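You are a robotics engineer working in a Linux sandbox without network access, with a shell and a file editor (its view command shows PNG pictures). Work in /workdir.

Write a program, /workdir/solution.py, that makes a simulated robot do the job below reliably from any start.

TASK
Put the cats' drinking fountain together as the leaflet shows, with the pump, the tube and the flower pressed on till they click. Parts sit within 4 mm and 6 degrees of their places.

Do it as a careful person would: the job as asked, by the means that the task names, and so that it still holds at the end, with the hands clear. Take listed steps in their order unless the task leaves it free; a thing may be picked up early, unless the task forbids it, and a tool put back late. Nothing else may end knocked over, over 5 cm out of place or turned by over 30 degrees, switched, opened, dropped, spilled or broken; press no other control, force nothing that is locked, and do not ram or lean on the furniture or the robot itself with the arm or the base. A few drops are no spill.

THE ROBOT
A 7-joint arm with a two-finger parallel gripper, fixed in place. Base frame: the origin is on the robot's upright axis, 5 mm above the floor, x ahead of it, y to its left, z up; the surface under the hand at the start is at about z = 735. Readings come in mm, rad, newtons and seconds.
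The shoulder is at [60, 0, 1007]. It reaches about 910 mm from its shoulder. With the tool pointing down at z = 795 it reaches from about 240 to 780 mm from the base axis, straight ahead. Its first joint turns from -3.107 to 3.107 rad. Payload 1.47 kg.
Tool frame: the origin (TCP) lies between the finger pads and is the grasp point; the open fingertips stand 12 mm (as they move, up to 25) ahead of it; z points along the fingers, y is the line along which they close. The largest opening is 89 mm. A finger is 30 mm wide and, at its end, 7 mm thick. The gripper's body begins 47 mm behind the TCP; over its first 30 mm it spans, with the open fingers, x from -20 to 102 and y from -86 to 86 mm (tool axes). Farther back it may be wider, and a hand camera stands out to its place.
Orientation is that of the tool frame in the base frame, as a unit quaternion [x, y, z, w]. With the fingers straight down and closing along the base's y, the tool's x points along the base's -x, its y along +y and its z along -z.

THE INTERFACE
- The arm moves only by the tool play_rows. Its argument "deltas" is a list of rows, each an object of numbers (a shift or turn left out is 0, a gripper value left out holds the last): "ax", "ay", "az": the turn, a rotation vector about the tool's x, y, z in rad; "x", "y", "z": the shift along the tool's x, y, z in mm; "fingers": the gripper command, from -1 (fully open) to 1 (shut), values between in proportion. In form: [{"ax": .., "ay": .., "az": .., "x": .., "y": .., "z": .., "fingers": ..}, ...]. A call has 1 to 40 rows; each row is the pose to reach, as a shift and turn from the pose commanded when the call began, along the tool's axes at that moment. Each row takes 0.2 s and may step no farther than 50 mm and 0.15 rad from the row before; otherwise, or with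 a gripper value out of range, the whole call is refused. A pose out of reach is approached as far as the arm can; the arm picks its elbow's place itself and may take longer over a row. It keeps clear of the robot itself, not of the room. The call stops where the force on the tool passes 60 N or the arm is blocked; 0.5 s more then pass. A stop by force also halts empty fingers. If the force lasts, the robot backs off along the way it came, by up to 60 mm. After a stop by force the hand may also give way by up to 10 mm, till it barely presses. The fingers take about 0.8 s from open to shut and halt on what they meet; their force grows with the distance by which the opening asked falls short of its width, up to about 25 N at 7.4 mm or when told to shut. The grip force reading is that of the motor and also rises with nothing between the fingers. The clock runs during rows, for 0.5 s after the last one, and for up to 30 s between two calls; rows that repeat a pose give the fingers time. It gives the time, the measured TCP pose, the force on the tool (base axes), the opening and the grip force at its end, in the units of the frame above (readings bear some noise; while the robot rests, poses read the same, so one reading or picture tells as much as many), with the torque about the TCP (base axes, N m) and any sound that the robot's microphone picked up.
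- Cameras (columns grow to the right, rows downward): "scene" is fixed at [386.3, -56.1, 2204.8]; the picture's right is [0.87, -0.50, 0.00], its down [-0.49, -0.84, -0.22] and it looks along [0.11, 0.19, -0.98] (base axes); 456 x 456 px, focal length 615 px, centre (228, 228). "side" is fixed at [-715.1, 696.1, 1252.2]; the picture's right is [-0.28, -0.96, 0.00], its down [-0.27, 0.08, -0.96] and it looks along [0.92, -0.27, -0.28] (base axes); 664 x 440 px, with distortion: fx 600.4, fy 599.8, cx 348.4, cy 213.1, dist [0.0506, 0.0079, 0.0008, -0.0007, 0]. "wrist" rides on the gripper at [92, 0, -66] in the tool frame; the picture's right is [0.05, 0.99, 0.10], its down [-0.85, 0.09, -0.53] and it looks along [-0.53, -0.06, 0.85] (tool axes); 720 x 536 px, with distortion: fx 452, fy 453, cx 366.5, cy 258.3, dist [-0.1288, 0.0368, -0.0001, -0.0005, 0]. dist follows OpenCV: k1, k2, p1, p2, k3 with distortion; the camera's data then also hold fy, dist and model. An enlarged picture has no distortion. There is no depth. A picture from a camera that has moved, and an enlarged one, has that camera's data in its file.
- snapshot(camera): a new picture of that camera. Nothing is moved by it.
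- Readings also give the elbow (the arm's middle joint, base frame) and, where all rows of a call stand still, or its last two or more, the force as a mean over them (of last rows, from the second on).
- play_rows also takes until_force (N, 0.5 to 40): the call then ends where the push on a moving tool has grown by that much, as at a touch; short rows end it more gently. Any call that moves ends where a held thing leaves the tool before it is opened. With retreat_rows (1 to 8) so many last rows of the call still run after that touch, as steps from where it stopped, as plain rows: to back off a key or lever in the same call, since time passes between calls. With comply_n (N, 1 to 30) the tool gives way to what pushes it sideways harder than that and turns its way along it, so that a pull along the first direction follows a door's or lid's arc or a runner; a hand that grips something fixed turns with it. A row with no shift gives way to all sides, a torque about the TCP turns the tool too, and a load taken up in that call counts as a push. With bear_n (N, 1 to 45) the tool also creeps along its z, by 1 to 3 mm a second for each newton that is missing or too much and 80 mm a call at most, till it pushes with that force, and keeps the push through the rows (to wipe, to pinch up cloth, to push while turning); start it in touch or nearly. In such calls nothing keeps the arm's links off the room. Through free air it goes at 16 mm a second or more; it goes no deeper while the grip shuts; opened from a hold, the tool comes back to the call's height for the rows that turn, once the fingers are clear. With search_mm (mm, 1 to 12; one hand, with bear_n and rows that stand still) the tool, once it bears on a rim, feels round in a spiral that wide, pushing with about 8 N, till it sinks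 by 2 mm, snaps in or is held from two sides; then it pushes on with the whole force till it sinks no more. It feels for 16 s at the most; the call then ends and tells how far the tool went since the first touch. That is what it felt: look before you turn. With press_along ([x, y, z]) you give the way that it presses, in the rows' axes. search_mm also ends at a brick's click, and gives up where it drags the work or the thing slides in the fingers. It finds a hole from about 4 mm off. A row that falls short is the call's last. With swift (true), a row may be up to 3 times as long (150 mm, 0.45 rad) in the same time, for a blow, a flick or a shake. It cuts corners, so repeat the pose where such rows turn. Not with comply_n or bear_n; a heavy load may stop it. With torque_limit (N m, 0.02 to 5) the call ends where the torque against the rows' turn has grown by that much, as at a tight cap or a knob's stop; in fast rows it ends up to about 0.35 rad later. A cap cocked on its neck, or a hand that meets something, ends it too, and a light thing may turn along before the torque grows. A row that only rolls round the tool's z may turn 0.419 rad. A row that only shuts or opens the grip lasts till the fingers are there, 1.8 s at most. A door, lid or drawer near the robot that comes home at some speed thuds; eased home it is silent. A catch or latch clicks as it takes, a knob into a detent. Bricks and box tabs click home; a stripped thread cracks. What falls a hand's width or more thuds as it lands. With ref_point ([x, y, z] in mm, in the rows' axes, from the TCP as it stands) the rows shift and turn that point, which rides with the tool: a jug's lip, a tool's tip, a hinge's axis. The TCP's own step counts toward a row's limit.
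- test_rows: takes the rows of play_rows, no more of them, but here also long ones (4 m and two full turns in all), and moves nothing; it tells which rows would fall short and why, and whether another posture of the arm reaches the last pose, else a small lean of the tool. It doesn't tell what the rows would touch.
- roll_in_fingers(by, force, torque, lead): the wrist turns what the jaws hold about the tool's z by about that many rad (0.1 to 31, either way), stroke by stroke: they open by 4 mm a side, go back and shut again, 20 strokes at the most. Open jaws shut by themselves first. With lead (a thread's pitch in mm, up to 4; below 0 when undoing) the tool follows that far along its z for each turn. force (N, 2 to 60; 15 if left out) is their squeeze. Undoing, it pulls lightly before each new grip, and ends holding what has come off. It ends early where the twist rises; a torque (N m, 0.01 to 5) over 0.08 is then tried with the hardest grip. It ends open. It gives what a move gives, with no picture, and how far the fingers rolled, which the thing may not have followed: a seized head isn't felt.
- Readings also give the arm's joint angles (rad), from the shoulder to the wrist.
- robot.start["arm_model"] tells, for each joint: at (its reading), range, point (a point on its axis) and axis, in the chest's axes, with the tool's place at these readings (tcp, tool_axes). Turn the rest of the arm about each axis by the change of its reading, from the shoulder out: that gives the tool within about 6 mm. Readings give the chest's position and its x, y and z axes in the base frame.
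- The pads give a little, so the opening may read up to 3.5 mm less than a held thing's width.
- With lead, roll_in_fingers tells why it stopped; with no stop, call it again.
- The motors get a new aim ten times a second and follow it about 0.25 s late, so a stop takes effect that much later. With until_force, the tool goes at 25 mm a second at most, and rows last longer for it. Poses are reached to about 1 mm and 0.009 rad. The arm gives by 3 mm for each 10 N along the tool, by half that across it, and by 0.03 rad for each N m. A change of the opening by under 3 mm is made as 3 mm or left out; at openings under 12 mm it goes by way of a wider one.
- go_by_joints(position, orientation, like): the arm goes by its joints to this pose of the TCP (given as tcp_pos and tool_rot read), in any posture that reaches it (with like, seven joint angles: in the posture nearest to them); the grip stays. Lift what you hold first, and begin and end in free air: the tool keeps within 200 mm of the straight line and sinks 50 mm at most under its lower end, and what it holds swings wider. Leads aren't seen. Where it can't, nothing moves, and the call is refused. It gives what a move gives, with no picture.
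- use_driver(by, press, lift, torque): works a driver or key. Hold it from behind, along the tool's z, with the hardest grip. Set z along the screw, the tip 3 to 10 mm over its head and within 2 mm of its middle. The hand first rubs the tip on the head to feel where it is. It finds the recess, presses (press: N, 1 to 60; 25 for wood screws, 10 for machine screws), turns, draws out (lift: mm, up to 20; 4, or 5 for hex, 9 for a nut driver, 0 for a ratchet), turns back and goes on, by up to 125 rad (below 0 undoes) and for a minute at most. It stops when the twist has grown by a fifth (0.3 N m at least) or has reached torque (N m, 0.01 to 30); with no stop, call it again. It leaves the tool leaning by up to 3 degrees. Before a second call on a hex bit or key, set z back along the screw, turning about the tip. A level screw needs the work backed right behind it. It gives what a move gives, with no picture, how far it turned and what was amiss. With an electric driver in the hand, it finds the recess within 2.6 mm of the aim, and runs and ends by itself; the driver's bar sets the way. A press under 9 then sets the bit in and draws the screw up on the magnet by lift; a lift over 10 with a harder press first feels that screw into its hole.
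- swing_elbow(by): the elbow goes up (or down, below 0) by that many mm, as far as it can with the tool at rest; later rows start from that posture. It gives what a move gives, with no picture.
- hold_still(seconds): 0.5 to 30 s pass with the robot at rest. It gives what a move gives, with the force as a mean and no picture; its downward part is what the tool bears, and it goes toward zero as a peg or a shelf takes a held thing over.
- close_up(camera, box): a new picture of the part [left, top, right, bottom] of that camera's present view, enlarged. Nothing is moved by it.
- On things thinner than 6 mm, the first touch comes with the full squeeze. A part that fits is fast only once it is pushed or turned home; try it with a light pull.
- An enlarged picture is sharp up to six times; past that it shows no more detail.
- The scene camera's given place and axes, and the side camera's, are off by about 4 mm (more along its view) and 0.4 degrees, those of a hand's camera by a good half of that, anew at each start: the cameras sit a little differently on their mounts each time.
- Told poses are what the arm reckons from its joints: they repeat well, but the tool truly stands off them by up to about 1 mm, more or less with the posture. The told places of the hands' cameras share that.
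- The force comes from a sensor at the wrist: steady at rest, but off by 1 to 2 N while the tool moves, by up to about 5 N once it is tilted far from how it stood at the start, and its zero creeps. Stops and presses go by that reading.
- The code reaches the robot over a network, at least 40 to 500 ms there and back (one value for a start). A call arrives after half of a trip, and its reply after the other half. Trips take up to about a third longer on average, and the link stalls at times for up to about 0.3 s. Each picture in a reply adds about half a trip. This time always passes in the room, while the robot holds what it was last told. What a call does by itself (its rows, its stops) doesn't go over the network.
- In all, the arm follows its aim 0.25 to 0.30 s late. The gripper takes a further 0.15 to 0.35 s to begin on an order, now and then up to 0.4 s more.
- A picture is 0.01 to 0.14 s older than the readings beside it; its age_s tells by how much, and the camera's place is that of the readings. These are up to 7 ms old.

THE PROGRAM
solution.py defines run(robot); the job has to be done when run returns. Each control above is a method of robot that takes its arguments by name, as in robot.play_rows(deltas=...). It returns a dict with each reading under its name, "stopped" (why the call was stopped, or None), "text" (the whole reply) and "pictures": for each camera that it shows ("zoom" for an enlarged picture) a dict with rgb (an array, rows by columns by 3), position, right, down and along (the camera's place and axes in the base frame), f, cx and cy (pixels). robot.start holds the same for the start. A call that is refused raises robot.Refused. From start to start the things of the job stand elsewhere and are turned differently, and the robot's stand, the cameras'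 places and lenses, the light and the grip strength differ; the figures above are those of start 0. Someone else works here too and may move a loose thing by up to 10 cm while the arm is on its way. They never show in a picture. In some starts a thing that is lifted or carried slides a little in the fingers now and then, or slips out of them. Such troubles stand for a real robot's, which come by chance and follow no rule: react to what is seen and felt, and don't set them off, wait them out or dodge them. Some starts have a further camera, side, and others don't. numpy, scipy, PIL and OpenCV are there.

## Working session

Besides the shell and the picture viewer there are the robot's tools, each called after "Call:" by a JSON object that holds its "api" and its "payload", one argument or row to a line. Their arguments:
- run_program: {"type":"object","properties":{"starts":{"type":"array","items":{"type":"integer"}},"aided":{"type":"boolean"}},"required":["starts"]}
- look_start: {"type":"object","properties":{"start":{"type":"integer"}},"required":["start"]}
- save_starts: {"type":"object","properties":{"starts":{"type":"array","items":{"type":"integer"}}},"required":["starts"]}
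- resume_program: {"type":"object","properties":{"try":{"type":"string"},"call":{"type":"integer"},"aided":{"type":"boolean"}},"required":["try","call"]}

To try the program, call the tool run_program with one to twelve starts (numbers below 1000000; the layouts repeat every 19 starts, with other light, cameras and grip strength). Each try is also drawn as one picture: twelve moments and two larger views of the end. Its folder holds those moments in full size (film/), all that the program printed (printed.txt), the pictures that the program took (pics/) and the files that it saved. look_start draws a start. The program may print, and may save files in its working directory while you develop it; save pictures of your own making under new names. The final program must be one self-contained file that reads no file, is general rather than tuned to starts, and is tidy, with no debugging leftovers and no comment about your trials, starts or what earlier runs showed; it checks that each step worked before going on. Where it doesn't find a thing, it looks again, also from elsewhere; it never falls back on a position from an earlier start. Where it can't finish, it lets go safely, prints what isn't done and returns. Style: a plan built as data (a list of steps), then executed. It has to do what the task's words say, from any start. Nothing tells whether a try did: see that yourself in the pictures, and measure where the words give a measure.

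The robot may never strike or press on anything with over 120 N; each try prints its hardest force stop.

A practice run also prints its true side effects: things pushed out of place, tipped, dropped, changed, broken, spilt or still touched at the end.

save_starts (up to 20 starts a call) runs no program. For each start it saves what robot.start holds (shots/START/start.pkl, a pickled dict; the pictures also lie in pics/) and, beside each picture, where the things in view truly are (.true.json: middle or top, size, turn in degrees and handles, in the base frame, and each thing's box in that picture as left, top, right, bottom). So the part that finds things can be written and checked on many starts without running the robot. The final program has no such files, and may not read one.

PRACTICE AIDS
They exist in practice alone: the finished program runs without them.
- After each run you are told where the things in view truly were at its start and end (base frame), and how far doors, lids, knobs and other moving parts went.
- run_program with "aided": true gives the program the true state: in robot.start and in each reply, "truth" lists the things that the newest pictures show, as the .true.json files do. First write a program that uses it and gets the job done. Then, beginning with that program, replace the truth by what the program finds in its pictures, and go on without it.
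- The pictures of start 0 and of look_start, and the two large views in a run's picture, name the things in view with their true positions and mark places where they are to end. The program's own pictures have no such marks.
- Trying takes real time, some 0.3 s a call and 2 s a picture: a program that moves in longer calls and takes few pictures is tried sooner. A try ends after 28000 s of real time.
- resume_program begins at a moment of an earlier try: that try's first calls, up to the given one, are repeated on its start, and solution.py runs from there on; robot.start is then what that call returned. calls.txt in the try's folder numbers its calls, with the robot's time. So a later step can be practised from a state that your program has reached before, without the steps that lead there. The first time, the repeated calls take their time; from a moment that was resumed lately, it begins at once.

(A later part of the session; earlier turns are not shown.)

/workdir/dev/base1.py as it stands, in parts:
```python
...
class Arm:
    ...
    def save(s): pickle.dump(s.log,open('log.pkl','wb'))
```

```bash
cd /workdir && cat src/60_cell.py && cat dev/surv.py
```

```text
# ---------------------------------------------------------------------------- the work place

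ROUGH_TABLE_HEIGHT = 735.0
SURVEY_ORDER = ("bowl", "dish", "basket", "filter", "filter", "flower", "sponge", "pump", "tube")


def cheapest(options, extra_cost=lambda option: 0.0):
    """Of (cost, option) pairs, the one whose cost with the extra cost is least; (inf, None) if none will do."""
    best = np.inf, None
    for cost, option in sorted(options, key=first)[:600]:
        if cost >= best[0]:
            break
        best = min(best, (cost + extra_cost(option), option), key=first)
    return best


class Workplace:
    """What is known of the table and the parts, and the ways to look at them and move among them."""

    def __init__(self, robot):
        self.robot, self.arm = robot, Arm(robot)
        self.parts = [Part(kind) for kind in SURVEY_ORDER]
        self.bowl = self.parts[0]
        self.table = ROUGH_TABLE_HEIGHT
        self.camera = inverse(self.arm.pose) @ View(robot.start["pictures"]["wrist"]).pose
        self.camera_error, self.scene_error = np.eye(4), np.zeros(3)
        scene = View(robot.start["pictures"]["scene"])
        self.centre = scene.on_level([scene.size / 2], self.table)[0]
        self.setbacks = 0                   # in the present step; after each, views are taken from other sides
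        self.sightings = []                 # (part, views) pairs on which the hand camera is calibrated
        self.load, self.held = None, None   # the part in the fingers, and its pose in the tool frame

    def known(self, *but):
        return [part for part in self.parts if part.pose is not None and part not in (*but, self.load)]

    def on_table(self, place):
        return place * FLAT + self.table * UP

    # -- moving

    def hand(self, tool, opening):
        return apply(tool, np.vstack([hand_skin(round(opening)), apply(self.camera, CAMERA_SKIN)]))

    def crowding(self, tool, opening, parts):
        """The cost of how near the hand comes to the table and the parts; infinite if it touches."""
        points, joints = self.hand(tool, opening), wrist_joints(tool)
        if min(points[:, 2].min(), joints[:, 2].min() - JOINT_RADIUS) < self.table + 1:
            return np.inf
        cost = 0.0
        for part in parts:
            hull = apply(part.pose, part.hull)
            near = points[np.all((points > hull.min(0) - 14) & (points < hull.max(0) + 14), axis=1)]
            gap = min(part.distance(near).min(initial=14), part.distance(joints).min() - JOINT_RADIUS)
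            if gap < 1.5:
                return np.inf
            cost += 1.5 * ramp(gap, 14, 1.5) ** 3
        return cost

    def ceiling(self):
        """A height that passes over all the parts."""
        return max([part.top for part in self.known()] + [self.table + 85]) + 16

    def aloft(self, tool):
        """The tool's pose, raised to pass over the parts: over all, or with a load over those nearby."""
        points = np.vstack([self.hand(tool, self.arm.opening if self.load else 20),
                            wrist_joints(tool) - JOINT_RADIUS * UP])
        if not self.load:
            return raised(tool, max(self.ceiling() - points[:, 2].min(), 0))
        hull = self.load.hull
        points = np.vstack([points, apply(tool @ self.held, np.vstack([hull, hull * [0.4, 0.4, 1]]))])
        lift = self.table + (25 if len(self.known()) == len(self.parts) - 1 else 100) - points[:, 2].min()
        for part in self.known():
            near = np.linalg.norm((points - part.place) * FLAT, axis=1) < part.extent + 45
            lift = max(lift, part.top + 16 - points[near, 2].min(initial=np.inf))
        return raised(tool, max(lift, 0))

    def travel(self, goal, opening=None):
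        """Up, over and down to the goal."""
        if level_gap(self.arm.aim, goal) > 5 or difference(self.arm.aim, goal)[1] > 0.05:
            path = [self.aloft(pose) for pose in self.arm.arc(self.arm.aim, goal, 25 if self.load else 35)]
            heights, index = np.array(path)[:, 2, 3], np.arange(len(path))
            smooth = (heights - 25 * np.abs(index[:, None] - index)).max(1)
            path = [raised(pose, lift) for pose, lift in zip(path, smooth - heights)]
            self.arm.move(path[0])
            self.arm.follow(path[1:], opening)
        self.arm.move(goal)
        if opening is not None and abs(opening - self.arm.opening) > 3:
            self.arm.grip(opening)

    # -- looking

    def view(self):
        picture = self.robot.snapshot(camera="wrist")["pictures"]["wrist"]
        return View(picture, self.camera_error, self.arm.pose, self.arm.opening)

    def view_of(self, place, side=0.0, distance=230, lean=0.0):
        """Takes the hand camera to a view of the place; side is its turn away from the far side."""
        options = []
        for turned, leaning, above in product(around(24), (0, 0.25, 0.5, 0.7), (0.08, 0.3)):
            sight = self.camera[:3, :3] @ [0, -np.sin(above), np.cos(above)]
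            tool = (shift(*place) @ pointing_down(azimuth(place) + side + turned, leaning)
                    @ shift(*-self.camera[:3, 3] - distance * sight))
            sight = tool[:3, :3] @ sight
            tool = shift(*sight / sight[2] * (self.aloft(tool) - tool)[2, 3]) @ tool
            cost = abs(wrap(turned)) + 2 * abs(leaning - lean) + 3 * (0.3 - above if self.load else above)
            cost += 2 * ramp(stretch(apply(tool, self.camera[:3, 3])), 780, 900)
            options.append((cost + 0.5 * posture(tool)[0], tool))
        _, tool = cheapest(options)
        if tool is None:
            raise OutOfReach("the hand camera cannot get near enough")
        self.travel(self.aloft(tool), None if self.load else WIDE_OPEN)
        return self.view()

    def views_of(self, place, sides, distance):
        return [self.view_of(place, side, distance) for side in sorted(wrap(np.add(sides, 0.7 * self.setbacks)))]

    def park(self):
        """Swings the arm aside, clear of the parts and of the scene camera's view."""
        bearing = azimuth(self.centre) - 1.5
        self.travel(shift(*SHOULDER + 420 * heading(bearing) - 50 * UP) @ pointing_down(bearing))
        if self.arm.is_twisted:
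            note("untwist", self.arm.reading["joint angles"])
            self.arm.untwist()

    def scene_view(self):
        self.park()
        view = View(self.robot.snapshot(camera="scene")["pictures"]["scene"])
        view.pose = shift(*self.scene_error) @ view.pose
        return view

    def spot(self, view, centre, wanted):
        """Looks for the wanted parts in a view from afar; those that do not show become unknown."""
        table = TableMap(view, self.on_table(centre))
        for part in self.known(*wanted):
            table.explain(part)
        for part in wanted:
            merit, part.pose = table.search(part)
            note("spot", part.kind, merit, part.pose is not None and part.place)
            if merit < 0.25:
                part.pose = None
                continue
            if part is self.bowl:
                fit_size(view, part, 30)
                self.rescale(part.scale)
            part.pose = best_fit([view], part, [part.pose], 0.25 * part.shape.radius, keep=1)[1]
            table.explain(part)

    def survey(self, needed):
        """Finds the loose parts in the scene camera's picture, and the needed one from the hand's if not."""
        self.spot(self.scene_view(), self.centre, [part for part in self.parts if not part.seated])
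        for aside in (-0.55, 0, 0.55):
            if needed.pose is None:
                centre = self.on_table(SHOULDER + 560 * heading(azimuth(self.centre) + aside))
                self.spot(self.view_of(centre, distance=460, lean=0.5), centre, [needed])

    def rescale(self, scale):
        for part in self.parts:
            part.scale = scale

    def calibrate_on(self, part, views):
        """Refines the hand camera's error and the parts' size on an upright part; tells whether its views agree."""
        sightings = [(replace(seen), its_views) for seen, its_views in self.sightings + [(part, views)]]
        error, fitted = calibrate(sightings, self.camera_error), sightings[-1][0]
        note("calibrated", self.table, "%.4f" % fitted.scale, error[:3, 3], [support([view], fitted, fitted.pose) for view in views])
        if min(support([view], fitted, fitted.pose) for view in views) < 0.45:
            return False
        self.sightings, self.camera_error, part.pose = sightings, error, fitted.pose
        self.rescale(fitted.scale)
        return True

    def has_room(self, part, pose):
        """Whether the part could be at the pose without lying inside the table or another part."""
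        core = replace(part, pose=pose).core
        return core[:, 2].min() > self.table - 2 and all(other.distance(core).min() > -2 for other in self.known(part))

    def find_lying(self, part, place):
        """Looks for the part at rest on the table near the place."""
        view = self.view_of(place + 15 * UP, 0.3 * self.setbacks, 200 + 0.6 * part.shape.radius)
        quality, pose = best_fit([view], part, resting_poses(part, place, 90), 22, others=self.known())
        note("locate", part.kind, quality, pose[:3, 3], tilt_of(pose))
        if quality > part.shape.sure and self.has_room(part, pose):
            part.pose = pose
            part.tints = tints_of(sample(view.rgb, view.project(part.core[None]))[0])

    def find_anyhow(self, part, place):
        """Looks from three sides for the part in any pose near the place."""
        sides = np.array([-2.5, -0.5, 1.5]) + 0.5 * len(part.misses)
        views = self.views_of(place + 35 * UP, sides, 270 + 0.5 * part.shape.radius)
        low, high = place + [-95, -95, 8], place + [95, 95, self.ceiling() - self.table]
        guesses = Hunt(views, part, self.known()).candidates(low, high)
        fits = [refine(views, part, guess, SPATIAL, self.known()) for guess in guesses]
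        quality, pose = max(((support(views, part, pose, self.known()) * self.has_room(part, pose), pose)
                             for pose in fits), key=first)
        note("hunt", part.kind, quality, apply(pose, part.middle), np.degrees(tilt_of(pose)), "at", place)
        if quality > part.shape.sure:
            upside_down = part.kind == "sponge" and pose[2, 2] < 0
            part.pose = pose @ turned_about(np.eye(4), part.middle, [np.pi * upside_down, 0, 0])

    def places_to_look(self, part):
        """Where the part was last, then where surveys show something like it, and the bowl."""
        if part.pose is not None:
            yield part.place
        for _ in range(2):
            self.survey(part)
            if part.pose is not None:
                yield part.place
            yield self.bowl.place

    def locate(self, part):
        """Finds a loose part's exact pose with the hand camera."""
        part.misses.clear()
        for place in map(self.on_table, self.places_to_look(part)):
            part.pose = None
            part.misses.append(place)
            for find in (self.find_lying, self.find_anyhow):
                with suppress(OutOfReach):
                    find(part, place)
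                if part.pose is not None:
                    part.misses.clear()
                    return
        raise Trouble(f"the {part.kind} was not found")


# survey benchmark: python3 dev/surv.py  (start pictures in shots/, parked pictures from runs)
from pics import *
import json,os,multiprocessing as mp
cv2.setNumThreads(1)
def hidden(s,v,c,r):
    T=shift(*s['tcp_pos'])@turn(*Rotation.from_quat(s['tool_rot']).as_rotvec())
    chain=np.array([SHOULDER,s['elbow'],wrist_joints(T)[3],wrist_joints(T)[2],T[:3,3],apply(T,[92,0,-80])])
    pts=np.vstack([np.linspace(a,b,8) for a,b in zip(chain,chain[1:])]); d=unit(v.eye-c)
    return np.linalg.norm(np.cross(pts-c,d),axis=1).min()<70+0.8*r
def cases():
    out=[]
    for d in sorted(glob.glob('shots/*'),key=lambda d:int(d[6:])):
        s=pickle.load(open(d+'/start.pkl','rb')); v=View(s['pictures']['scene']); T=json.load(open(d+'/pics/000_scene.true.json'))['things']
        T=[t for t in T if kind(t)!='leaflet']
        for t in T: t['hid']=hidden(s,v,np.array(t['centre']),SHAPES[kind(t)].radius+20*(kind(t)=='tube'))
        out.append((d[6:],s['pictures']['scene'],T))
    return out
def one(case):
    name,pic,T=case; v=View(pic); z=min(t['foot_top_z'][0] for t in T); c=v.on_level([v.size/2],z)[0]
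    s=np.median([t['size'][0]/{'dish':194.6,'basket':174.8,'bowl':194.6}[kind(t)] for t in T if kind(t) in('dish','basket','bowl')])
    m=TableMap(v,c); res=[]; left=list(T)
    for k in SURVEY_ORDER:
        mine=[t for t in left if kind(t)==k]
        if not mine: continue
        t=mine[0]
        if not all(t['hid'] for t in mine):
            p=Part(k,scale=s); q,p.pose=m.search(p); t=min(mine,key=lambda t:np.linalg.norm(t['centre']-p.place) if q else 0)
            ok=q>0 and np.linalg.norm((t['centre']-p.place)[:2])<40
            res.append((name,k,q,ok,q>0 and not ok and hidden(pickle.load(open(f'shots/{name}/start.pkl','rb')),v,p.place,20)))
            if ok: m.explain(p); left.remove(t); continue
        left.remove(t); m.taken|=m.within(np.array(t['centre']),SHAPES[k].radius*s+20)
    return res
if __name__=='__main__':
    C=cases()
    with mp.Pool(2) as P: R=sum(P.map(one,C),[])
    for k in dict.fromkeys(SURVEY_ORDER):
        r=[x for x in R if x[1]==k]; good=sorted((x for x in r if x[3]),key=lambda x:x[2])
        print(k,len(r),'low',' '.join('%s:%.2f'%(x[0],x[2]) for x in good[:5]),'| wrong',' '.join('%s:%.2f'%(x[0],x[2]) for x in r if not x[3] and not x[4]),'| on arm',sum(x[4] for x in r))
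```

```bash
cd /workdir && cat src/80_job.py && cat dev/pics.py
```

```text
# ---------------------------------------------------------------------------- the job


@dataclass
class Seat:
    height: float       # over the table
    guided: float       # how far above the seat a part may be let go
    guide: str = None   # the part that shows where the seat is, past the held one
    push: float = 5.0   # the force, in N, with which a part is lowered


SEATS = {"pump": Seat(8, 4, "bowl"), "sponge": Seat(14, 26, "pump", push=10), "tube": Seat(38, 8, "pump"),
         "basket": Seat(46, 12), "filter": Seat(50.6, 2.5, "basket"), "dish": Seat(72.5, 3.5),
         "flower": Seat(111, 7, "tube")}
CLICKING = ("pump", "tube", "flower")
CLICK_TRAVEL, HARDEST_PRESS = 2.0, 52.0
BOWL_FLOOR = 8.0
BASKET_YAW = 0.62   # of its divider to the arm, at which the hand gets at both halves past the tube
FEELING_ROUND = np.vstack([np.zeros((1, 3)), 1.3 * heading(around(6)), 2.6 * heading(around(6) + 0.5)])


class Fountain(Handler):
    """The steps of the job."""

    def __init__(self, robot):
        super().__init__(robot)
        self.clicks_explained = 0

    def seated(self, kind):
        return [part for part in self.parts if part.kind == kind and part.seated]

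    def is_over_bowl(self, part):
        return part.pose is not None and np.linalg.norm((part.place - self.bowl.place) * FLAT) < self.bowl.extent

    def measure_bowl(self):
        """Finds the table's height by touch, then the parts' size and the cameras' errors."""
        bowl = self.bowl
        self.survey(bowl)
        if bowl.pose is None or fit_size(self.view_of(bowl.place, distance=270, lean=0.5), bowl, 35) < 0.25:
            raise Trouble("the bowl was not found")
        floor = BOWL_FLOOR * UP + 52 * heading(azimuth(bowl.place) + np.array([1.8, -1.8]))
        self.table += self.touch_down(apply(bowl.pose, bowl.scale * floor), 25)
        bowl.pose = touched = shift(*self.on_table(bowl.place))
        views = [self.view_of(bowl.place, side, 250, lean) for side, lean in ((2.0, 0), (0, 0), (-2.0, 0), (0, 0.5))]
        fit_size(views[-1], bowl, 8)
        if level_gap(bowl.pose, touched) > 7 or not self.calibrate_on(bowl, views):
            raise Trouble("the views of the bowl do not agree")
        bowl.seated = True
        scene = self.scene_view()
        self.scene_error = (bowl.pose - best_fit([scene], bowl, [bowl.pose], 35, keep=1)[1])[:3, 3]
        scene.pose = shift(*self.scene_error) @ scene.told
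        self.spot(scene, self.centre, self.parts[1:])
        feet = np.vstack([apply(part.pose, part.hull)[:, :2] for part in self.known()])
        self.worktop = cv2.convexHull(np.float32(feet))

    def find_fountain(self):
        """Checks where the bowl stands and, if it was moved, follows with all that is in it."""
        top = (self.seated("dish") or [self.bowl])[0]
        rims = [top] + [replace(dish, pose=shift(*top.pose[:3, 3] + SEATS["dish"].height * dish.scale * UP))
                        for dish in self.known(top) if dish.kind == "dish" and self.is_over_bowl(dish)]
        for side in (0, 1.5, -1.5):
            view = self.view_of(top.place, side, 360, lean=0.25)
            for rim in rims:
                guesses = [shift(*cell) @ rim.pose for cell in grid_of(105)[::14, ::14].reshape(-1, 3)]
                quality, pose = best_fit([view], rim, guesses, 19)
                moved = shift(*(pose - rim.pose)[:3, 3])
                note("fountain", rim.kind, quality, moved[:3, 3])
                if quality > 0.45:
                    for part in list(filter(self.is_over_bowl, self.known())):
                        part.pose = moved @ part.pose
                    return

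    def seats_for(self, part):
        """The poses in which the part may be seated, each with a cost."""
        lift = SEATS[part.kind].height * part.scale * UP
        if part.kind == "filter":
            basket = self.seated("basket")[0].pose
            halves = [shift(*self.on_table(basket[:3, 3]) + lift) @ turn(0, 0, direction(basket[:, 0]) + yaw)
                      for yaw in around(2)]
            return [(0, half) for half in halves
                    if all(half[:3, 1] @ other.pose[:3, 1] < 0 for other in self.seated("filter"))]
        post = (self.seated("tube") or self.seated("pump") or [self.bowl])[0]
        place = self.on_table(post.place) + lift
        yaws = around(24) + BASKET_YAW
        costs = 5 * np.abs(np.abs(np.sin(yaws)) - np.sin(BASKET_YAW)) * (part.kind == "basket")
        return [(cost, shift(*place) @ turn(0, 0, azimuth(place) + yaw)) for cost, yaw in zip(costs, yaws)]

    def put_in(self, kind):
        """Takes a part of the kind and lowers it into its seat."""
        part = next(part for part in self.parts if part.kind == kind and not part.seated)
        if self.is_over_bowl(part) and self.sits_right(part):
            return
        for _ in range(5):
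            self.locate(part)
            if self.is_over_bowl(part) and self.sits_right(part):
                return
            _, grip = self.choose_grip(part, part.pose, self.seats_for(part))
            if grip:
                break
            self.rearrange(part, self.seats_for(part))
        else:
            raise Trouble(f"the {kind} does not lie so that it can be put in")
        note("grip", kind, _, grip.tool[:3, 3], "lean", np.pi - tilt_of(part.pose @ grip.tool), np.pi - tilt_of(grip.tool))
        self.take(part, grip)
        self.lower_into(part, self.line_up(part))
        self.let_go()
        if not self.sits_right(part):
            raise Trouble(f"the {kind} does not sit right")

    def line_up(self, part):
        """Checks where the seat is, brings the held part over it and checks that too; gives the seat."""
        for guide in self.seated(SEATS[part.kind].guide):
            seat = self.choose_goal(self.seats_for(part))
            camera_side = direction((seat @ inverse(self.held))[:, 0]) - azimuth(guide.place)
            view = self.view_of(guide.place, camera_side, 190)
            self.watch_load(view)
            others = self.known(guide) + [part]
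            quality, pose = best_fit([view], guide, twists(guide, guide.pose), 3, others=others, keep=20)
            note("guide", guide.kind, quality, (pose - guide.pose)[:3, 3], rotation_vector(pose @ inverse(guide.pose)))
            if quality < 0.45:
                raise Trouble("the bowl is not where it was")
            guide.pose = pose
        self.travel(self.aloft(self.choose_goal(self.seats_for(part)) @ inverse(self.held)))
        self.watch_load(self.view())
        seat = self.choose_goal(self.seats_for(part))
        self.travel(self.aloft(seat @ inverse(self.held)))
        return seat

    def lower_into(self, part, seat):
        """Lowers the held part, feeling round for the seat if it lands on an edge."""
        tool = seat @ inverse(self.held)
        for offset in FEELING_ROUND:
            goal = shift(*offset) @ tool
            self.arm.move(raised(goal, (self.arm.aim - goal)[2, 3]))
            self.arm.feel(raised(goal, -4), SEATS[part.kind].push)
            note("lowered", part.kind, offset, (self.arm.pose - tool)[:3, 3], self.arm.force, self.arm.clicks)
            if (self.arm.pose - tool)[2, 3] < SEATS[part.kind].guided * part.scale:
                return
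            self.arm.move(raised(self.arm.aim, 3))
        raise Trouble(f"the {part.kind} did not sink into its seat")

    def sits_right(self, part, pressed=False):
        """Looks from two sides whether the part sits in a seat, and notes it as seated if so."""
        seat = min((seat for _, seat in self.seats_for(part)), key=lambda seat: difference(seat, part.pose)[1])
        views = self.views_of(apply(seat, part.middle), (-1.4, 1.4), 200 + 0.5 * part.shape.radius)
        landmark = replace(part, kind="filter's tab") if part.kind == "filter" else part
        guesses = twists(part, seat) + [raised(seat, 4)]
        quality, pose = best_fit(views, landmark, guesses, 4, SPATIAL, self.known(part), keep=20)
        levelled = shift(*apply(pose, part.middle)) @ turn(0, 0, direction(pose[:, 0])) @ shift(*-part.middle)
        proud = (levelled - seat)[2, 3]
        note("inspect", part.kind, quality, (levelled - seat)[:3, 3], tilt_of(pose))
        leeway = 2.5 + CLICK_TRAVEL * (part.kind in CLICKING and not pressed)
        if quality < part.shape.sure or level_gap(levelled, seat) > 5 or proud > leeway or tilt_of(pose) > 0.08:
            return False
        part.pose, part.seated = raised(levelled, -proud), True
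        for post in self.seated("tube"):
            quality, pose = best_fit(views, post, [post.pose], 3, others=self.known(post))
            note("post", quality, (pose - post.pose)[:3, 3])
            if quality > 0.6:
                post.pose = pose
        return True

    def press_home(self, kind):
        """Presses on the part's top, harder and harder, till it clicks."""
        if not self.seated(kind):
            self.put_in(kind)
        part = self.seated(kind)[0]
        part.seated = False
        if self.arm.clicks == self.clicks_explained:
            proud = self.touch_down([apply(part.pose, 2 * part.middle) + CLICK_TRAVEL * UP], 7) + CLICK_TRAVEL
            note("top", proud)
            self.arm.press(HARDEST_PRESS)
            self.rise()
            if self.arm.clicks == self.clicks_explained and proud > CLICK_TRAVEL / 2:
                raise Trouble(f"the {kind} did not click")
        if not self.sits_right(part, pressed=True):
            raise Trouble(f"the {kind} does not sit right after pressing")
        self.clicks_explained = self.arm.clicks

    def recover(self, trouble):
        """After a step went wrong: frees the hand and checks where the bowl stands."""
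        if self.load and isinstance(trouble, Slipped):
            self.let_go()
        self.rise()
        if self.bowl.seated:
            self.find_fountain()
        if self.load:
            self.put_down()

    def give_up(self, trouble):
        """Lets go of the load as gently as can be and withdraws."""
        with suppress(Trouble):
            self.recover(trouble)
        with suppress(Trouble):
            if self.load:
                self.arm.feel(raised(self.arm.aim, self.table - self.arm.aim[2, 3]), step=5)
                self.let_go()
            self.park()


@dataclass
class Step:
    goal: str
    action: Callable
    arguments: tuple = ()


PLAN = [
    Step("find the parts and measure the bowl", Fountain.measure_bowl),
    Step("set the pump in the bowl", Fountain.put_in, ("pump",)),
    Step("press the pump till it clicks", Fountain.press_home, ("pump",)),
    Step("slip the sponge over the pump", Fountain.put_in, ("sponge",)),
    Step("set the tube on the pump", Fountain.put_in, ("tube",)),
    Step("press the tube till it clicks", Fountain.press_home, ("tube",)),
    Step("lower the basket over the tube", Fountain.put_in, ("basket",)),
    Step("lay the first filter in the basket", Fountain.put_in, ("filter",)),
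    Step("lay the second filter in the basket", Fountain.put_in, ("filter",)),
    Step("lower the dish over the tube", Fountain.put_in, ("dish",)),
    Step("set the flower on the tube", Fountain.put_in, ("flower",)),
    Step("press the flower till it clicks", Fountain.press_home, ("flower",)),
    Step("take the hand away", Fountain.park),
]
ATTEMPTS = 8


def carry_out(step, fountain):
    """Tries the step till it works; gives the last trouble if it never does."""
    trouble = None
    for attempt in range(ATTEMPTS):
        fountain.setbacks = attempt
        try:
            if trouble:
                fountain.recover(trouble)
            if fountain.arm.is_twisted:
                fountain.park()
            step.action(fountain, *step.arguments)
            return None
        except Trouble as error:
            trouble = error
            print("trouble:", trouble)
    return trouble


def run(robot):
    fountain = Fountain(robot)
    for index, step in enumerate(PLAN):
        trouble = carry_out(step, fountain)
        if trouble:
            fountain.give_up(trouble)
            print("not done:", "; ".join(left.goal for left in PLAN[index:]))
            return
        print("done:", step.goal)
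from lib import *
def load(run):
    L=pickle.load(open(f'/workdir/runs/{run}/log.pkl','rb'))
    for l in L: l['pic']['rgb']=cv2.imdecode(l['png'],1)
    return {l['n']:l for l in L}
def view(l,err=np.eye(4)):
    r=l['reading']; T=shift(*r['tcp_pos'])@turn(*Rotation.from_quat(r['tool_rot']).as_rotvec())
    return View(l['pic'],l.get('err',err),T,r['gripper_width']) if l['cam']=='wrist' else View(l['pic'])
if __name__=='__main__':
    ims=[]
    for a in sys.argv[2:]:
        run,ns=a.split(':'); L=load(run.replace('/','_start'))
        for n in ns.split(','):
            n=int(n); n=sorted(L)[n] if n<0 else n
            ims.append(label(L[n]['pic']['rgb'],f'{run} {n}'))
    w=int(sys.argv[1]); sheet([cv2.resize(i,(int(i.shape[1]*w*.744/i.shape[0]),int(w*.744)),interpolation=cv2.INTER_AREA) for i in ims],'pics/a.png',max(1,1900//w))
```

```bash
cd /workdir && cat src/30_vision.py src/45_hunt.py && sed -n 1,200p src/20_shapes.py
```

```text
# ---------------------------------------------------------------------------- fitting shapes to edges

SIGHT_STEPS = np.geomspace(2, 130, 32)
LEVEL, SPATIAL = (0, 1, 5), (0, 1, 2, 3, 4, 5)    # free axes of a fit: shifts, then turns


class View:
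    """A picture with its camera. A hand camera's view also knows where the fingers are."""

    def __init__(self, picture, correction=np.eye(4), tool=None, opening=0.0):
        self.told = np.eye(4)
        self.told[:3] = np.transpose([picture[k] for k in ("right", "down", "along", "position")])
        self.pose = self.told @ correction
        self.focal = np.array([picture["f"], picture.get("fy", picture["f"])])
        self.centre = np.array([picture["cx"], picture["cy"]]) - 0.5
        self.distortion = np.array(picture.get("dist", np.zeros(5)), float)
        self.tool, self.opening = tool, opening
        self.rgb = np.asarray(picture["rgb"], np.float32)
        self.size = np.array(self.rgb.shape[1::-1])
        self.tones = cv2.GaussianBlur(np.log(self.rgb + 30), (0, 0), 0.8)

    @property
    def eye(self):
        return self.pose[:3, 3]

    def project(self, points):
        local = (points - self.eye) @ self.pose[:3, :3]
        x, y = np.moveaxis(local[..., :2] / np.maximum(local[..., 2:], 1.0), -1, 0)
        k1, k2, p1, p2, k3 = self.distortion
        rr = np.minimum(x * x + y * y, 1.8)
        radial = 1 + rr * (k1 + rr * (k2 + rr * k3))
        bent = [x * radial + 2 * p1 * x * y + p2 * (rr + 2 * x * x),
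                y * radial + 2 * p2 * x * y + p1 * (rr + 2 * y * y)]
        return np.stack(bent, axis=-1) * self.focal + self.centre

    def rays(self, pixels):
        bent = ((np.asarray(pixels, float) - self.centre) / self.focal).reshape(-1, 1, 2)
        flat = cv2.undistortPoints(bent, np.eye(3), self.distortion).reshape(-1, 2)
        return unit(np.c_[flat, np.ones(len(flat))] @ self.pose[:3, :3].T)

    def on_level(self, pixels, height):
        """Where the pixels' rays meet a level plane."""
        rays = self.rays(pixels)
        return self.eye + rays * (height - self.eye[2]) / np.minimum(rays[:, 2:], -0.02)

    def shows(self, pixels, margin=4):
        return np.all((pixels > margin) & (pixels < self.size - 1 - margin), axis=-1)

    @cached_property
    def grain(self):
        """Edge strength (0 to 1) times cosine and sine of twice the edge's direction."""
        soft = cv2.GaussianBlur(self.tones, (0, 0), 1.0)
        gx, gy = (cv2.Sobel(soft, cv2.CV_32F, k, 1 - k) / 8 for k in (1, 0))
        power = (gx * gx + gy * gy).mean(2) + 0.02 ** 2
        grain = np.dstack([(gx * gx - gy * gy).mean(2) / power, (2 * gx * gy).mean(2) / power])
        return cv2.GaussianBlur(grain, (0, 0), 1.2)


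def tints_of(rgb):
    """How light, how red and how warm colours are, on a logarithmic scale."""
    red, green, blue = np.moveaxis(np.log(rgb + 10), -1, 0)
    return np.stack([(red + green + blue) / 3, red - green, (red + green) / 2 - blue], axis=-1)


def sample(image, pixels):
    """Image values at a two-dimensional array of pixel places."""
    return cv2.remap(image, pixels.astype(np.float32), None, cv2.INTER_LINEAR,
                     borderMode=cv2.BORDER_REPLICATE)


def visible_edges(view, part, pose, others=()):
    """The part's edge points that the view shows: places, pixels and normals in the picture."""
    shape = part.shape
    eye = apply(inverse(pose), view.eye) / part.scale
    edges = list(shape.edges)
    for radius, low, high in shape.walls:
        if np.hypot(*eye[:2]) > 1.5 * radius:
            spread = np.arccos(radius / np.hypot(*eye[:2]))
            feet = radius * heading(direction(eye) + np.array([-spread, spread]))
            edges += [line(foot + low * UP, foot + high * UP, 2.5) for foot in feet]
    edges = np.vstack(edges)
    local, tangents = edges[:, :3], edges[:, 3:6]
    sight = unit(eye - local)
    local = local + edges[:, 6:] * unit(np.cross(tangents, sight))
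    lines = local[:, None] + sight[:, None] * SIGHT_STEPS[:, None]
    placed = pose @ np.diag([part.scale] * 3 + [1.0])
    points = apply(placed, local)
    pixels = view.project(points)
    seen = view.shows(pixels) & (shape.distance(lines).min(1) > -0.5)
    lines = apply(placed, lines)
    for other in others:
        seen[seen] = other.distance(lines[seen]).min(1) > -0.5
    if view.tool is not None:
        for spans in finger_boxes(view.opening):
            corners = np.stack(np.meshgrid(*spans), axis=-1).reshape(-1, 3)
            ends = apply(inverse(view.tool), np.vstack([view.eye, points]))
            step = ends[1:] - ends[0] + 1e-9
            limits = np.sort([(corners.min(0) - 1 - ends[0]) / step, (corners.max(0) + 1 - ends[0]) / step], axis=0)
            seen &= limits[0].max(1) > np.minimum(limits[1].min(1), 1)
    along = unit(view.project(apply(placed, local + 0.1 * tangents)) - pixels)
    return points[seen], pixels[seen], (along[:, ::-1] * [1, -1])[seen]


def edge_offsets(view, pixels, normals, reach):
    """How far along its normal each pixel is from an edge of the picture, and how clear that is."""
    steps = np.arange(-reach - 1.5, reach + 1.6, 0.5)
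    across = pixels[:, None] + normals[:, None] * steps[:, None]
    along = (normals[:, ::-1] * [1, -1])[:, None]
    profile = np.mean([sample(view.tones, across + k * along) for k in (-2, 0, 2)], axis=0)
    slope = np.sqrt(((profile[:, 2:] - profile[:, :-2]) ** 2).mean(2))
    before, here, after = slope[:, :-2], slope[:, 1:-1], slope[:, 2:]
    steps = steps[2:-2]
    merit = np.where((here >= before) & (here > after), here, 0) * np.exp(-(steps / reach) ** 2)
    rows, best = np.arange(len(pixels)), merit.argmax(1)
    before, here, after = before[rows, best], here[rows, best], after[rows, best]
    fine = 0.25 * (after - before) / np.maximum(2 * here - before - after, 1e-6)
    return steps[best] + np.clip(fine, -0.5, 0.5), ramp(here, 0.006, 0.035) * (merit[rows, best] > 0)


def nudged(pose, pivot, step):
    return shift(*step[:3]) @ turned_about(pose, pivot, step[3:])


def edge_equations(view, part, pose, others, reach):
    """Edge points, their offsets and weights, and how each offset follows its point's place."""
    points, pixels, normals = visible_edges(view, part, pose, others)
    if len(points) < 12:
        return points[:0], np.zeros(0), np.zeros(0), points[:0]
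    offsets, clarity = edge_offsets(view, pixels, normals, reach)
    weights = clarity / (1 + (offsets / (0.4 * reach)) ** 2)
    slopes = np.stack([((view.project(points + 0.01 * axis) - pixels) * normals).sum(1) / 0.01
                       for axis in np.eye(3)], axis=1)
    return points, offsets, weights, slopes


def support(views, part, pose, others=()):
    """The share of the part's edges that the pictures bear out."""
    marks = []
    for view in views:
        points, pixels, normals = visible_edges(view, part, pose, others)
        if len(points):
            slack = max(1.2, 0.45 * view.focal[0] / np.linalg.norm(points.mean(0) - view.eye))
            offsets, clarity = edge_offsets(view, pixels, normals, 2.5 * slack)
            marks.extend((np.abs(offsets) < slack) * ramp(clarity, 0, 0.4))
    return float(np.sum(marks) / max(len(marks), 40 * len(views)))


def refine(views, part, pose, free=LEVEL, others=(), reaches=(7, 5, 4, 3, 2.5, 2.5)):
    """Moves the pose along the free axes till the part's edges lie on those of the pictures."""
    free = list(free)
    damping = np.diag([0.3] * 3 + [1500.0] * 3)[np.ix_(free, free)]
    for reach in reaches:
        pivot = apply(pose, part.middle)
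        points, offsets, weights, slopes = map(np.concatenate, zip(
            *(edge_equations(view, part, pose, others, reach) for view in views)))
        jacobian = np.c_[slopes, np.cross(points - pivot, slopes)][:, free]
        step = np.zeros(6)
        step[free] = np.linalg.solve(jacobian.T * weights @ jacobian + damping, jacobian.T @ (weights * offsets))
        pose = nudged(pose, pivot, step)
    return pose


def slide_to_edges(view, part, pose, radius, others=()):
    """The level shifts within the radius that best match the picture's edges: merits and poses."""
    points, pixels, normals = visible_edges(view, part, pose, others)
    if len(points) < 12:
        return [(0.0, pose)]
    pitch = 2 * np.linalg.norm(points.mean(0) - view.eye) / view.focal[0]
    grid = np.arange(-(radius // pitch), radius // pitch + 1) * pitch
    moves = np.stack(np.meshgrid(grid, grid), axis=-1).reshape(-1, 2)
    few = slice(None, None, 1 + len(points) // 150)
    rates = np.stack([view.project(points[few] + axis) - pixels[few] for axis in np.eye(3)[:2]])
    grain = sample(view.grain, pixels[few] + np.tensordot(moves, rates, 1))
    nx, ny = normals[few].T
    merit = (grain[..., 0] * (nx * nx - ny * ny) + grain[..., 1] * 2 * nx * ny).mean(1)
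    peaks = []
    for _ in range(4):
        best = moves[merit.argmax()]
        peaks.append((merit.max(), shift(*best, 0) @ pose))
        merit[np.linalg.norm(moves - best, axis=1) < 3 * pitch] = -1
    return peaks


def twists(part, pose):
    """The pose, and slight turns of it about the part's axis if the part is not round."""
    return [pose @ turn(0, 0, 0.02 * k) for k in (range(-22, 23) if part.shape.period else [0])]


def best_fit(views, part, guesses, radius, free=LEVEL, others=(), keep=10):
    """The best fit that starts near any of the guesses: its support and pose."""
    starts = sorted((peak for guess in guesses for peak in slide_to_edges(views[0], part, guess, radius, others)),
                    key=first, reverse=True)
    fits = [refine(views, part, pose, free, others) for _, pose in starts[:keep]]
    return max(((support(views, part, pose, others), pose) for pose in fits), key=first)


def fit_size(view, part, radius):
    """Sets the part's place and scale to the best match of its outline; gives that match's merit."""
    sizes = np.arange(0.84, 1.17, 0.015)
    merit, part.pose, part.scale = max(
        ((*slide_to_edges(view, Part(part.kind, scale=size), part.pose, radius)[0], size) for size in sizes),
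        key=first)
    return merit


def calibrate(sightings, error):
    """Fits the hand camera's error and the parts' size and places to (part, views) pairs; gives that error."""
    newest = sightings[-1][0]
    spread = np.r_[1.0, [2.5] * 3, [0.004] * 3, [30, 30] * len(sightings)]
    total = np.r_[newest.scale, error[:3, 3], rotation_vector(error)]
    for doubt, reach in ((0.14, 7), (0.07, 6), (0, 5), (0, 4), (0, 3), (0, 2.5), (0, 2.5), (0, 2.5)):
        matrix, vector = np.diag(spread ** -2), np.zeros(len(spread))
        vector[1:7] = -total[1:] / spread[1:7] ** 2
        for index, (part, views) in enumerate(sightings):
            for view in views:
                seen = slide_to_edges(view, part, part.pose, doubt * part.shape.radius * (part is newest))[0][1]
                points, offsets, weights, slopes = edge_equations(view, part, seen, (), reach)
                weights = weights * 12 / max(len(weights), 120)
                axes = view.pose[:3, :3]
                jacobian = np.zeros((len(points), len(spread)))
                jacobian[:, :7] = np.c_[dot(slopes, points - seen[:3, 3]) / part.scale,
                                        -slopes @ axes, -np.cross(points - view.eye, slopes) @ axes]
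                jacobian[:, 7 + 2 * index:9 + 2 * index] = slopes[:, :2]
                matrix += jacobian.T * weights @ jacobian
                vector += jacobian.T @ (weights * (offsets + slopes @ (seen - part.pose)[:3, 3]))
        step = np.linalg.solve(matrix, vector)
        total += step[:7]
        error = shift(*total[1:4]) @ turn(*total[4:])
        for (part, views), moved in zip(sightings, step[7:].reshape(-1, 2)):
            part.pose, part.scale = shift(*moved, 0) @ part.pose, total[0]
            for view in views:
                view.pose = view.told @ error
    return error


# ---------------------------------------------------------------------------- finding a part that lies anyhow


def unexplained_grain(view, parts):
    """The view's grain without the edges of the given parts."""
    grain = view.grain.copy()
    for part in parts:
        _, pixels, normals = visible_edges(view, part, part.pose, parts)
        along = 2 * normals[:, ::-1] * [1, -1]
        cv2.polylines(grain, np.int32(np.stack([pixels - along, pixels + along], axis=1).round()), False, (0, 0), 7)
    return grain


class Hunt:
    """Searches several views for a part in any pose, by scattering poses and keeping the best."""

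    def __init__(self, views, part, known):
        self.views, self.part, self.known = views, part, known
        self.random = np.random.default_rng(0)
        edges = np.vstack(part.shape.edges)
        edges = edges[::len(edges) // 30]
        self.points, self.tangents = part.scale * edges[:, :3] - part.middle, edges[:, 3:6]
        self.walls = part.scale * np.reshape([(side * radius, height) for radius, low, high in part.shape.walls
                                              for height in np.arange(low + 3, high, 7) for side in (-1, 1)], (-1, 2))
        self.core = part.scale * part.shape.core[:20] - part.middle
        self.likeness = [self.colour_likeness(view) for view in views]
        self.grains = [unexplained_grain(view, known) for view in views]

    def colour_likeness(self, view):
        if self.part.tints is None:
            return np.zeros(view.rgb.shape[:2], np.float32)
        spread = self.part.tints.std(0) + [0.35, 0.05, 0.08]
        misfit = (tints_of(cv2.GaussianBlur(view.rgb, (0, 0), 1.5)) - np.median(self.part.tints, axis=0)) / spread
        return np.float32(1 / (1 + dot(misfit, misfit) ** 2 / 4))

    def merits(self, turns, places, grains):
        """For many poses at once, how well the pictures' edges and colours bear them out."""
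        axes, back, places = turns[:, None, :, 2], turns.transpose(0, 2, 1), places[:, None]
        tangents = np.concatenate([self.tangents @ back, np.repeat(axes, len(self.walls), 1)], axis=1)
        merit = 0.0
        for view, grain, likeness in zip(self.views, grains, self.likeness):
            outlines = (self.walls[:, :1] * unit(np.cross(axes, view.eye - places))
                        + (self.walls[:, 1:] - self.part.middle[2]) * axes)
            points = places + np.concatenate([self.points @ back, outlines], axis=1)
            pixels = view.project(points)
            tx, ty = np.moveaxis(unit(view.project(points + tangents) - pixels), -1, 0)
            cosine, sine = np.moveaxis(sample(grain, pixels), -1, 0)
            edge = ((cosine * (ty * ty - tx * tx) - sine * 2 * tx * ty) * view.shows(pixels)).mean(1)
            colour = sample(likeness, view.project(places + self.core @ back)).mean(1)
            merit = merit + (edge + 0.1) * (colour + 0.3)
        return merit

    def candidates(self, low, high):
        """The likeliest poses with the part's middle in the box from low to high."""
        count, size = 30000, max(self.part.shape.radius, self.part.shape.height / 2)
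        places = self.random.uniform(low, high, (count, 3))
        turns = Rotation.from_quat(self.random.normal(size=(count, 4))).as_matrix()
        if self.part.kind in ("basket", "dish"):
            angles = self.random.uniform(-1, 1, (count, 3)) * [np.pi, 0.5, 0.5]
            turns = Rotation.from_euler("zyx", angles).as_matrix()
        passes = (6, 0, 0, 3000), (5, 3 + size / 6, 20, 600), (3, 2 + size / 10, 60, 150), (1, 2, 60, 40)
        for blur, scatter, rounds, keep in passes:
            grains = [cv2.GaussianBlur(grain, (0, 0), blur) for grain in self.grains]
            merit = self.merits(turns, places, grains)
            for _ in range(rounds):
                steps = scatter * self.random.normal(size=(2, len(places), 3)) * self.random.random((2, len(places), 1))
                tried = Rotation.from_rotvec(1.5 * steps[0] / size).as_matrix() @ turns, places + steps[1]
                gained = self.merits(*tried, grains)
                better = gained > merit
                turns[better], places[better], merit[better] = tried[0][better], tried[1][better], gained[better]
            cores = places[:, None] + self.core[:10] @ turns.transpose(0, 2, 1)
            buried = np.any([other.distance(cores) < -1 for other in self.known], axis=0)
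            order = np.argsort(-merit * (1 - buried.mean(1)))
            bins = np.c_[places, size * turns[:, :, 2]][order] // 6
            order = order[np.sort(np.unique(bins, axis=0, return_index=True)[1])][:keep]
            turns, places = turns[order], places[order]
        return [shift(*place) @ turn(*Rotation.from_matrix(matrix).as_rotvec()) @ shift(*-self.part.middle)
                for matrix, place in zip(turns, places)]


# ---------------------------------------------------------------------------- the parts' shapes
# Each part is described at its nominal size, standing on its origin with z up.


def beyond(*excess):
    """Signed distance to a solid, from how far a point exceeds each of its bounds."""
    excess = np.stack(np.broadcast_arrays(*excess))
    return np.sqrt((np.maximum(excess, 0) ** 2).sum(0)) + np.minimum(excess.max(0), 0)


def outside(value, low, high):
    return np.maximum(low - value, value - high)


def ring(inner, outer, low, high, y_from=None):
    """Distance function of an upright ring or disc, optionally cut off at y_from."""
    def distance(p):
        radial = outside(np.hypot(p[..., 0], p[..., 1]), inner or -outer, outer)
        if y_from is not None:
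            radial = np.maximum(radial, y_from - p[..., 1])
        return beyond(radial, outside(p[..., 2], low, high))
    return distance


def box(xs, ys, zs):
    """Distance function of a box."""
    return lambda p: beyond(*(outside(p[..., k], *span) for k, span in enumerate((xs, ys, zs))))


def curve(points, rounding=0.0):
    """Edge samples along a polyline: rows of place, tangent and the edge's rounding radius."""
    points = np.asarray(points, float)
    middles, tangents = (points[1:] + points[:-1]) / 2, unit(np.diff(points, axis=0))
    return np.c_[middles, tangents, np.full(len(middles), rounding)]


def circle(radius, height, rounding=0.0, span=(0, 2 * np.pi)):
    count = int((20 + 1.5 * radius) * (span[1] - span[0]) / (2 * np.pi))
    angles = span[0] + (np.arange(count) + 0.5) * (span[1] - span[0]) / count
    return np.c_[radius * heading(angles) + height * UP, heading(angles + np.pi / 2),
                 np.full(count, rounding)]


def line(a, b, spacing=3.0):
    return curve(np.linspace(a, b, 2 + int(np.linalg.norm(np.subtract(a, b)) / spacing)))


def petals(height):
    angles = np.linspace(0, 2 * np.pi, 97)
    aside = wrap(8 * angles) / 8
    radius = 16.8 * np.cos(aside) + np.sqrt(10.1 ** 2 - (16.8 * np.sin(aside)) ** 2)
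    return curve(radius[:, None] * heading(angles) + height * UP)


FILTER_RADIUS, FILTER_NOTCH, FILTER_CUT, FILTER_THICKNESS = 82.5, 16.5, 2.9, 10.6


def half_moon(height):
    outer, notch, cut = FILTER_RADIUS, FILTER_NOTCH, FILTER_CUT
    edges = [circle(r, height, span=(np.arcsin(cut / r), np.pi - np.arcsin(cut / r)))
             for r in (outer, notch)]
    return np.vstack(edges + [line((k * notch, cut, height), (k * outer, cut, height)) for k in (-1, 1)])


TAB_Y = 47.1
TAB_TOP = np.vstack([line((-11, TAB_Y + k * 5.8, 25.7), (11, TAB_Y + k * 5.8, 25.7), 1) for k in (-1, 1)]
                    + [line((k * 14, TAB_Y - 4, 25.7), (k * 14, TAB_Y + 4, 25.7), 1) for k in (-1, 1)])


@dataclass
class Shape:
    colour: str
    radius: float
    height: float
    solids: list                # distance functions
    edges: list                 # edges that show in a picture
    walls: list                 # (radius, low, high) of cylinders, whose outlines show too
    period: float = 0.0         # the turn after which it looks the same; 0 if it is round
    rests: tuple = ((0.0, 0.0),)  # (tilt, height of the origin) in which it can lie
    sure: float = 0.6           # the share of its edges that a picture must bear out

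    def distance(self, points):
        return np.min([solid(points) for solid in self.solids], axis=0)

    @cached_property
    def core(self):
        """Points spread through its material."""
        points = np.random.default_rng(0).uniform([-1, -1, 0], 1, (8000, 3)) * [self.radius, self.radius, self.height]
        return points[self.distance(points) < -0.5][:150]

    @property
    def is_plate(self):
        return self.radius > 2 * self.height


SHAPES = {
    "bowl": Shape(
        "blue", 97.3, 78,
        [ring(0, 89, 0, 8), ring(79, 89, 0, 46), ring(89.5, 97, 40, 77.5), ring(22.8, 26, 0, 13.5)],
        [circle(94.9, 76.6, 2.0), circle(90.8, 77.8, -1.0), circle(23.7, 14.1)],
        []),
    "pump": Shape(
        "black", 22, 44,
        [ring(0, 22, 0, 27), ring(0, 19, 0, 30), ring(0, 6, 0, 42.5)],
        [circle(21.9, 27.2), circle(6, 42.8), circle(6, 30.5), circle(22, 1.4)],
        [(22, 2, 27), (6, 30, 42.5)],
        rests=((0, 0), (np.pi / 2, 22)), sure=0.65),
    "sponge": Shape(
        "blue", 29, 24,
        [ring(22.8, 28.8, 0, 23.3)],
        [circle(28.8, 23.6), circle(22.75, 23.2), circle(29, 1.1), circle(22.9, 1.1)],
        [(29, 1, 23)],
        rests=((0, 0), (np.pi / 2, 29)), sure=0.72),
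    "tube": Shape(
        "grey", 12.5, 85,
        [ring(6.3, 12.3, 0, 4.2), ring(6.3, 9, 0, 84)],
        [circle(12.3, 0), circle(12.4, 4.2), circle(6.8, 0.3), circle(8.9, 84.1), circle(6.2, 85)],
        [(9, 8, 83), (12.4, 0, 4)],
        rests=((np.pi / 2 + 0.045, 12.6), (0, 0)), sure=0.68),
    "basket": Shape(
        "light", 87.4, 28,
        [ring(9.7, 87, 0, 4), ring(84, 87, 0, 15.5), ring(9.7, 15, 0, 28),
         box((14, 85), (-1.5, 1.5), (0, 14)), box((-85, -14), (-1.5, 1.5), (0, 14))],
        [circle(87.15, 15.8), circle(84, 16.3), circle(9.6, 28.5), circle(14.75, 28.2)]
        + [line((k * 20, y, 14.2), (k * 80, y, 14.2)) for k in (-1, 1) for y in (-1.5, 1.5)],
        [(15, 12, 27)], period=np.pi),
    "filter": Shape(
        "dark", 82.7, 26,
        [ring(FILTER_NOTCH, FILTER_RADIUS, 0, FILTER_THICKNESS, y_from=FILTER_CUT),
         box((-14, 14), (TAB_Y - 5.8, TAB_Y + 5.8), (0, 25.6))],
        [half_moon(FILTER_THICKNESS), half_moon(0.8)[::2], TAB_TOP],
        [], period=2 * np.pi, rests=((0, 0), (2.77, 8.8)), sure=0.64),
    "dish": Shape(
        "grey", 97.3, 32,
        [ring(9.7, 97, 0, 10), ring(93, 97, 0, 15), ring(9.7, 15.5, 0, 32)],
        [circle(96.85, 14.9), circle(93, 15.4), circle(87, 11.8), circle(9.6, 32.8), circle(15.5, 32)],
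        [(15.5, 16, 30)]),
    "flower": Shape(
        "yellow", 26, 27,
        [ring(0, 14, 0, 20), ring(0, 24, 19, 24.5), ring(3.8, 8.5, 19, 28)],
        [petals(25), circle(3.7, 29.2), circle(9.1, 26.1), circle(14, 0.5)],
        [(14, 1, 18)], period=np.pi / 4,
        rests=((0, 0), (np.pi, 27), (1.0, 11.8))),
}
SHAPES["filter's tab"] = replace(SHAPES["filter"], edges=[TAB_TOP])


@dataclass(eq=False)
class Part:
    kind: str
    pose: np.ndarray = None     # where it was last seen; None while that is unknown
    scale: float = 1.0
    seated: bool = False
    tints: np.ndarray = None    # samples of its colour
    misses: list = field(default_factory=list)  # places where it was looked for in vain

    @property
    def shape(self):
        return SHAPES[self.kind]

    @property
    def middle(self):
        """Its middle, in its own frame."""
        return self.scale * np.array([0, 42 if self.kind == "filter" else 0, self.shape.height / 2])

    @property
    def place(self):
        return apply(self.pose, self.middle)

    @property
    def hull(self):
        """Points round its foot and its top that enclose it, in its own frame."""
        angles = np.linspace(0, np.pi, 13) if self.kind == "filter" else around(24)
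        return self.scale * np.vstack([self.shape.radius * heading(angles) + height * UP
                                       for height in (0, self.shape.height)])

    @property
    def core(self):
        return apply(self.pose, self.scale * self.shape.core)

    @property
    def top(self):
        return apply(self.pose, self.hull)[:, 2].max()

    @property
    def extent(self):
        """How far it reaches from its middle, seen from above."""
        return np.linalg.norm((apply(self.pose, self.hull) - self.place) * FLAT, axis=1).max()

    def distance(self, points, pose=None):
        local = apply(inverse(self.pose if pose is None else pose), points)
        return self.scale * self.shape.distance(local / self.scale)
```

```bash
cd /workdir && python3 - <<'E'
from PIL import Image, ImageDraw
L=[15,1093,1112,32,48,60,1039,1027,1011,1034,6,1117]
W=Image.new('RGB',(456*4,456*3))
for i,n in enumerate(L):
    im=Image.open(f'shots/{n}/pics/000_scene.png').convert('RGB').resize((456,456)); ImageDraw.Draw(im).text((4,4),str(n),fill=(255,0,0))
    W.paste(im,(456*(i%4),456*(i//4)))
W.save('pics/a.png')
E
```

```text
(no output)
```

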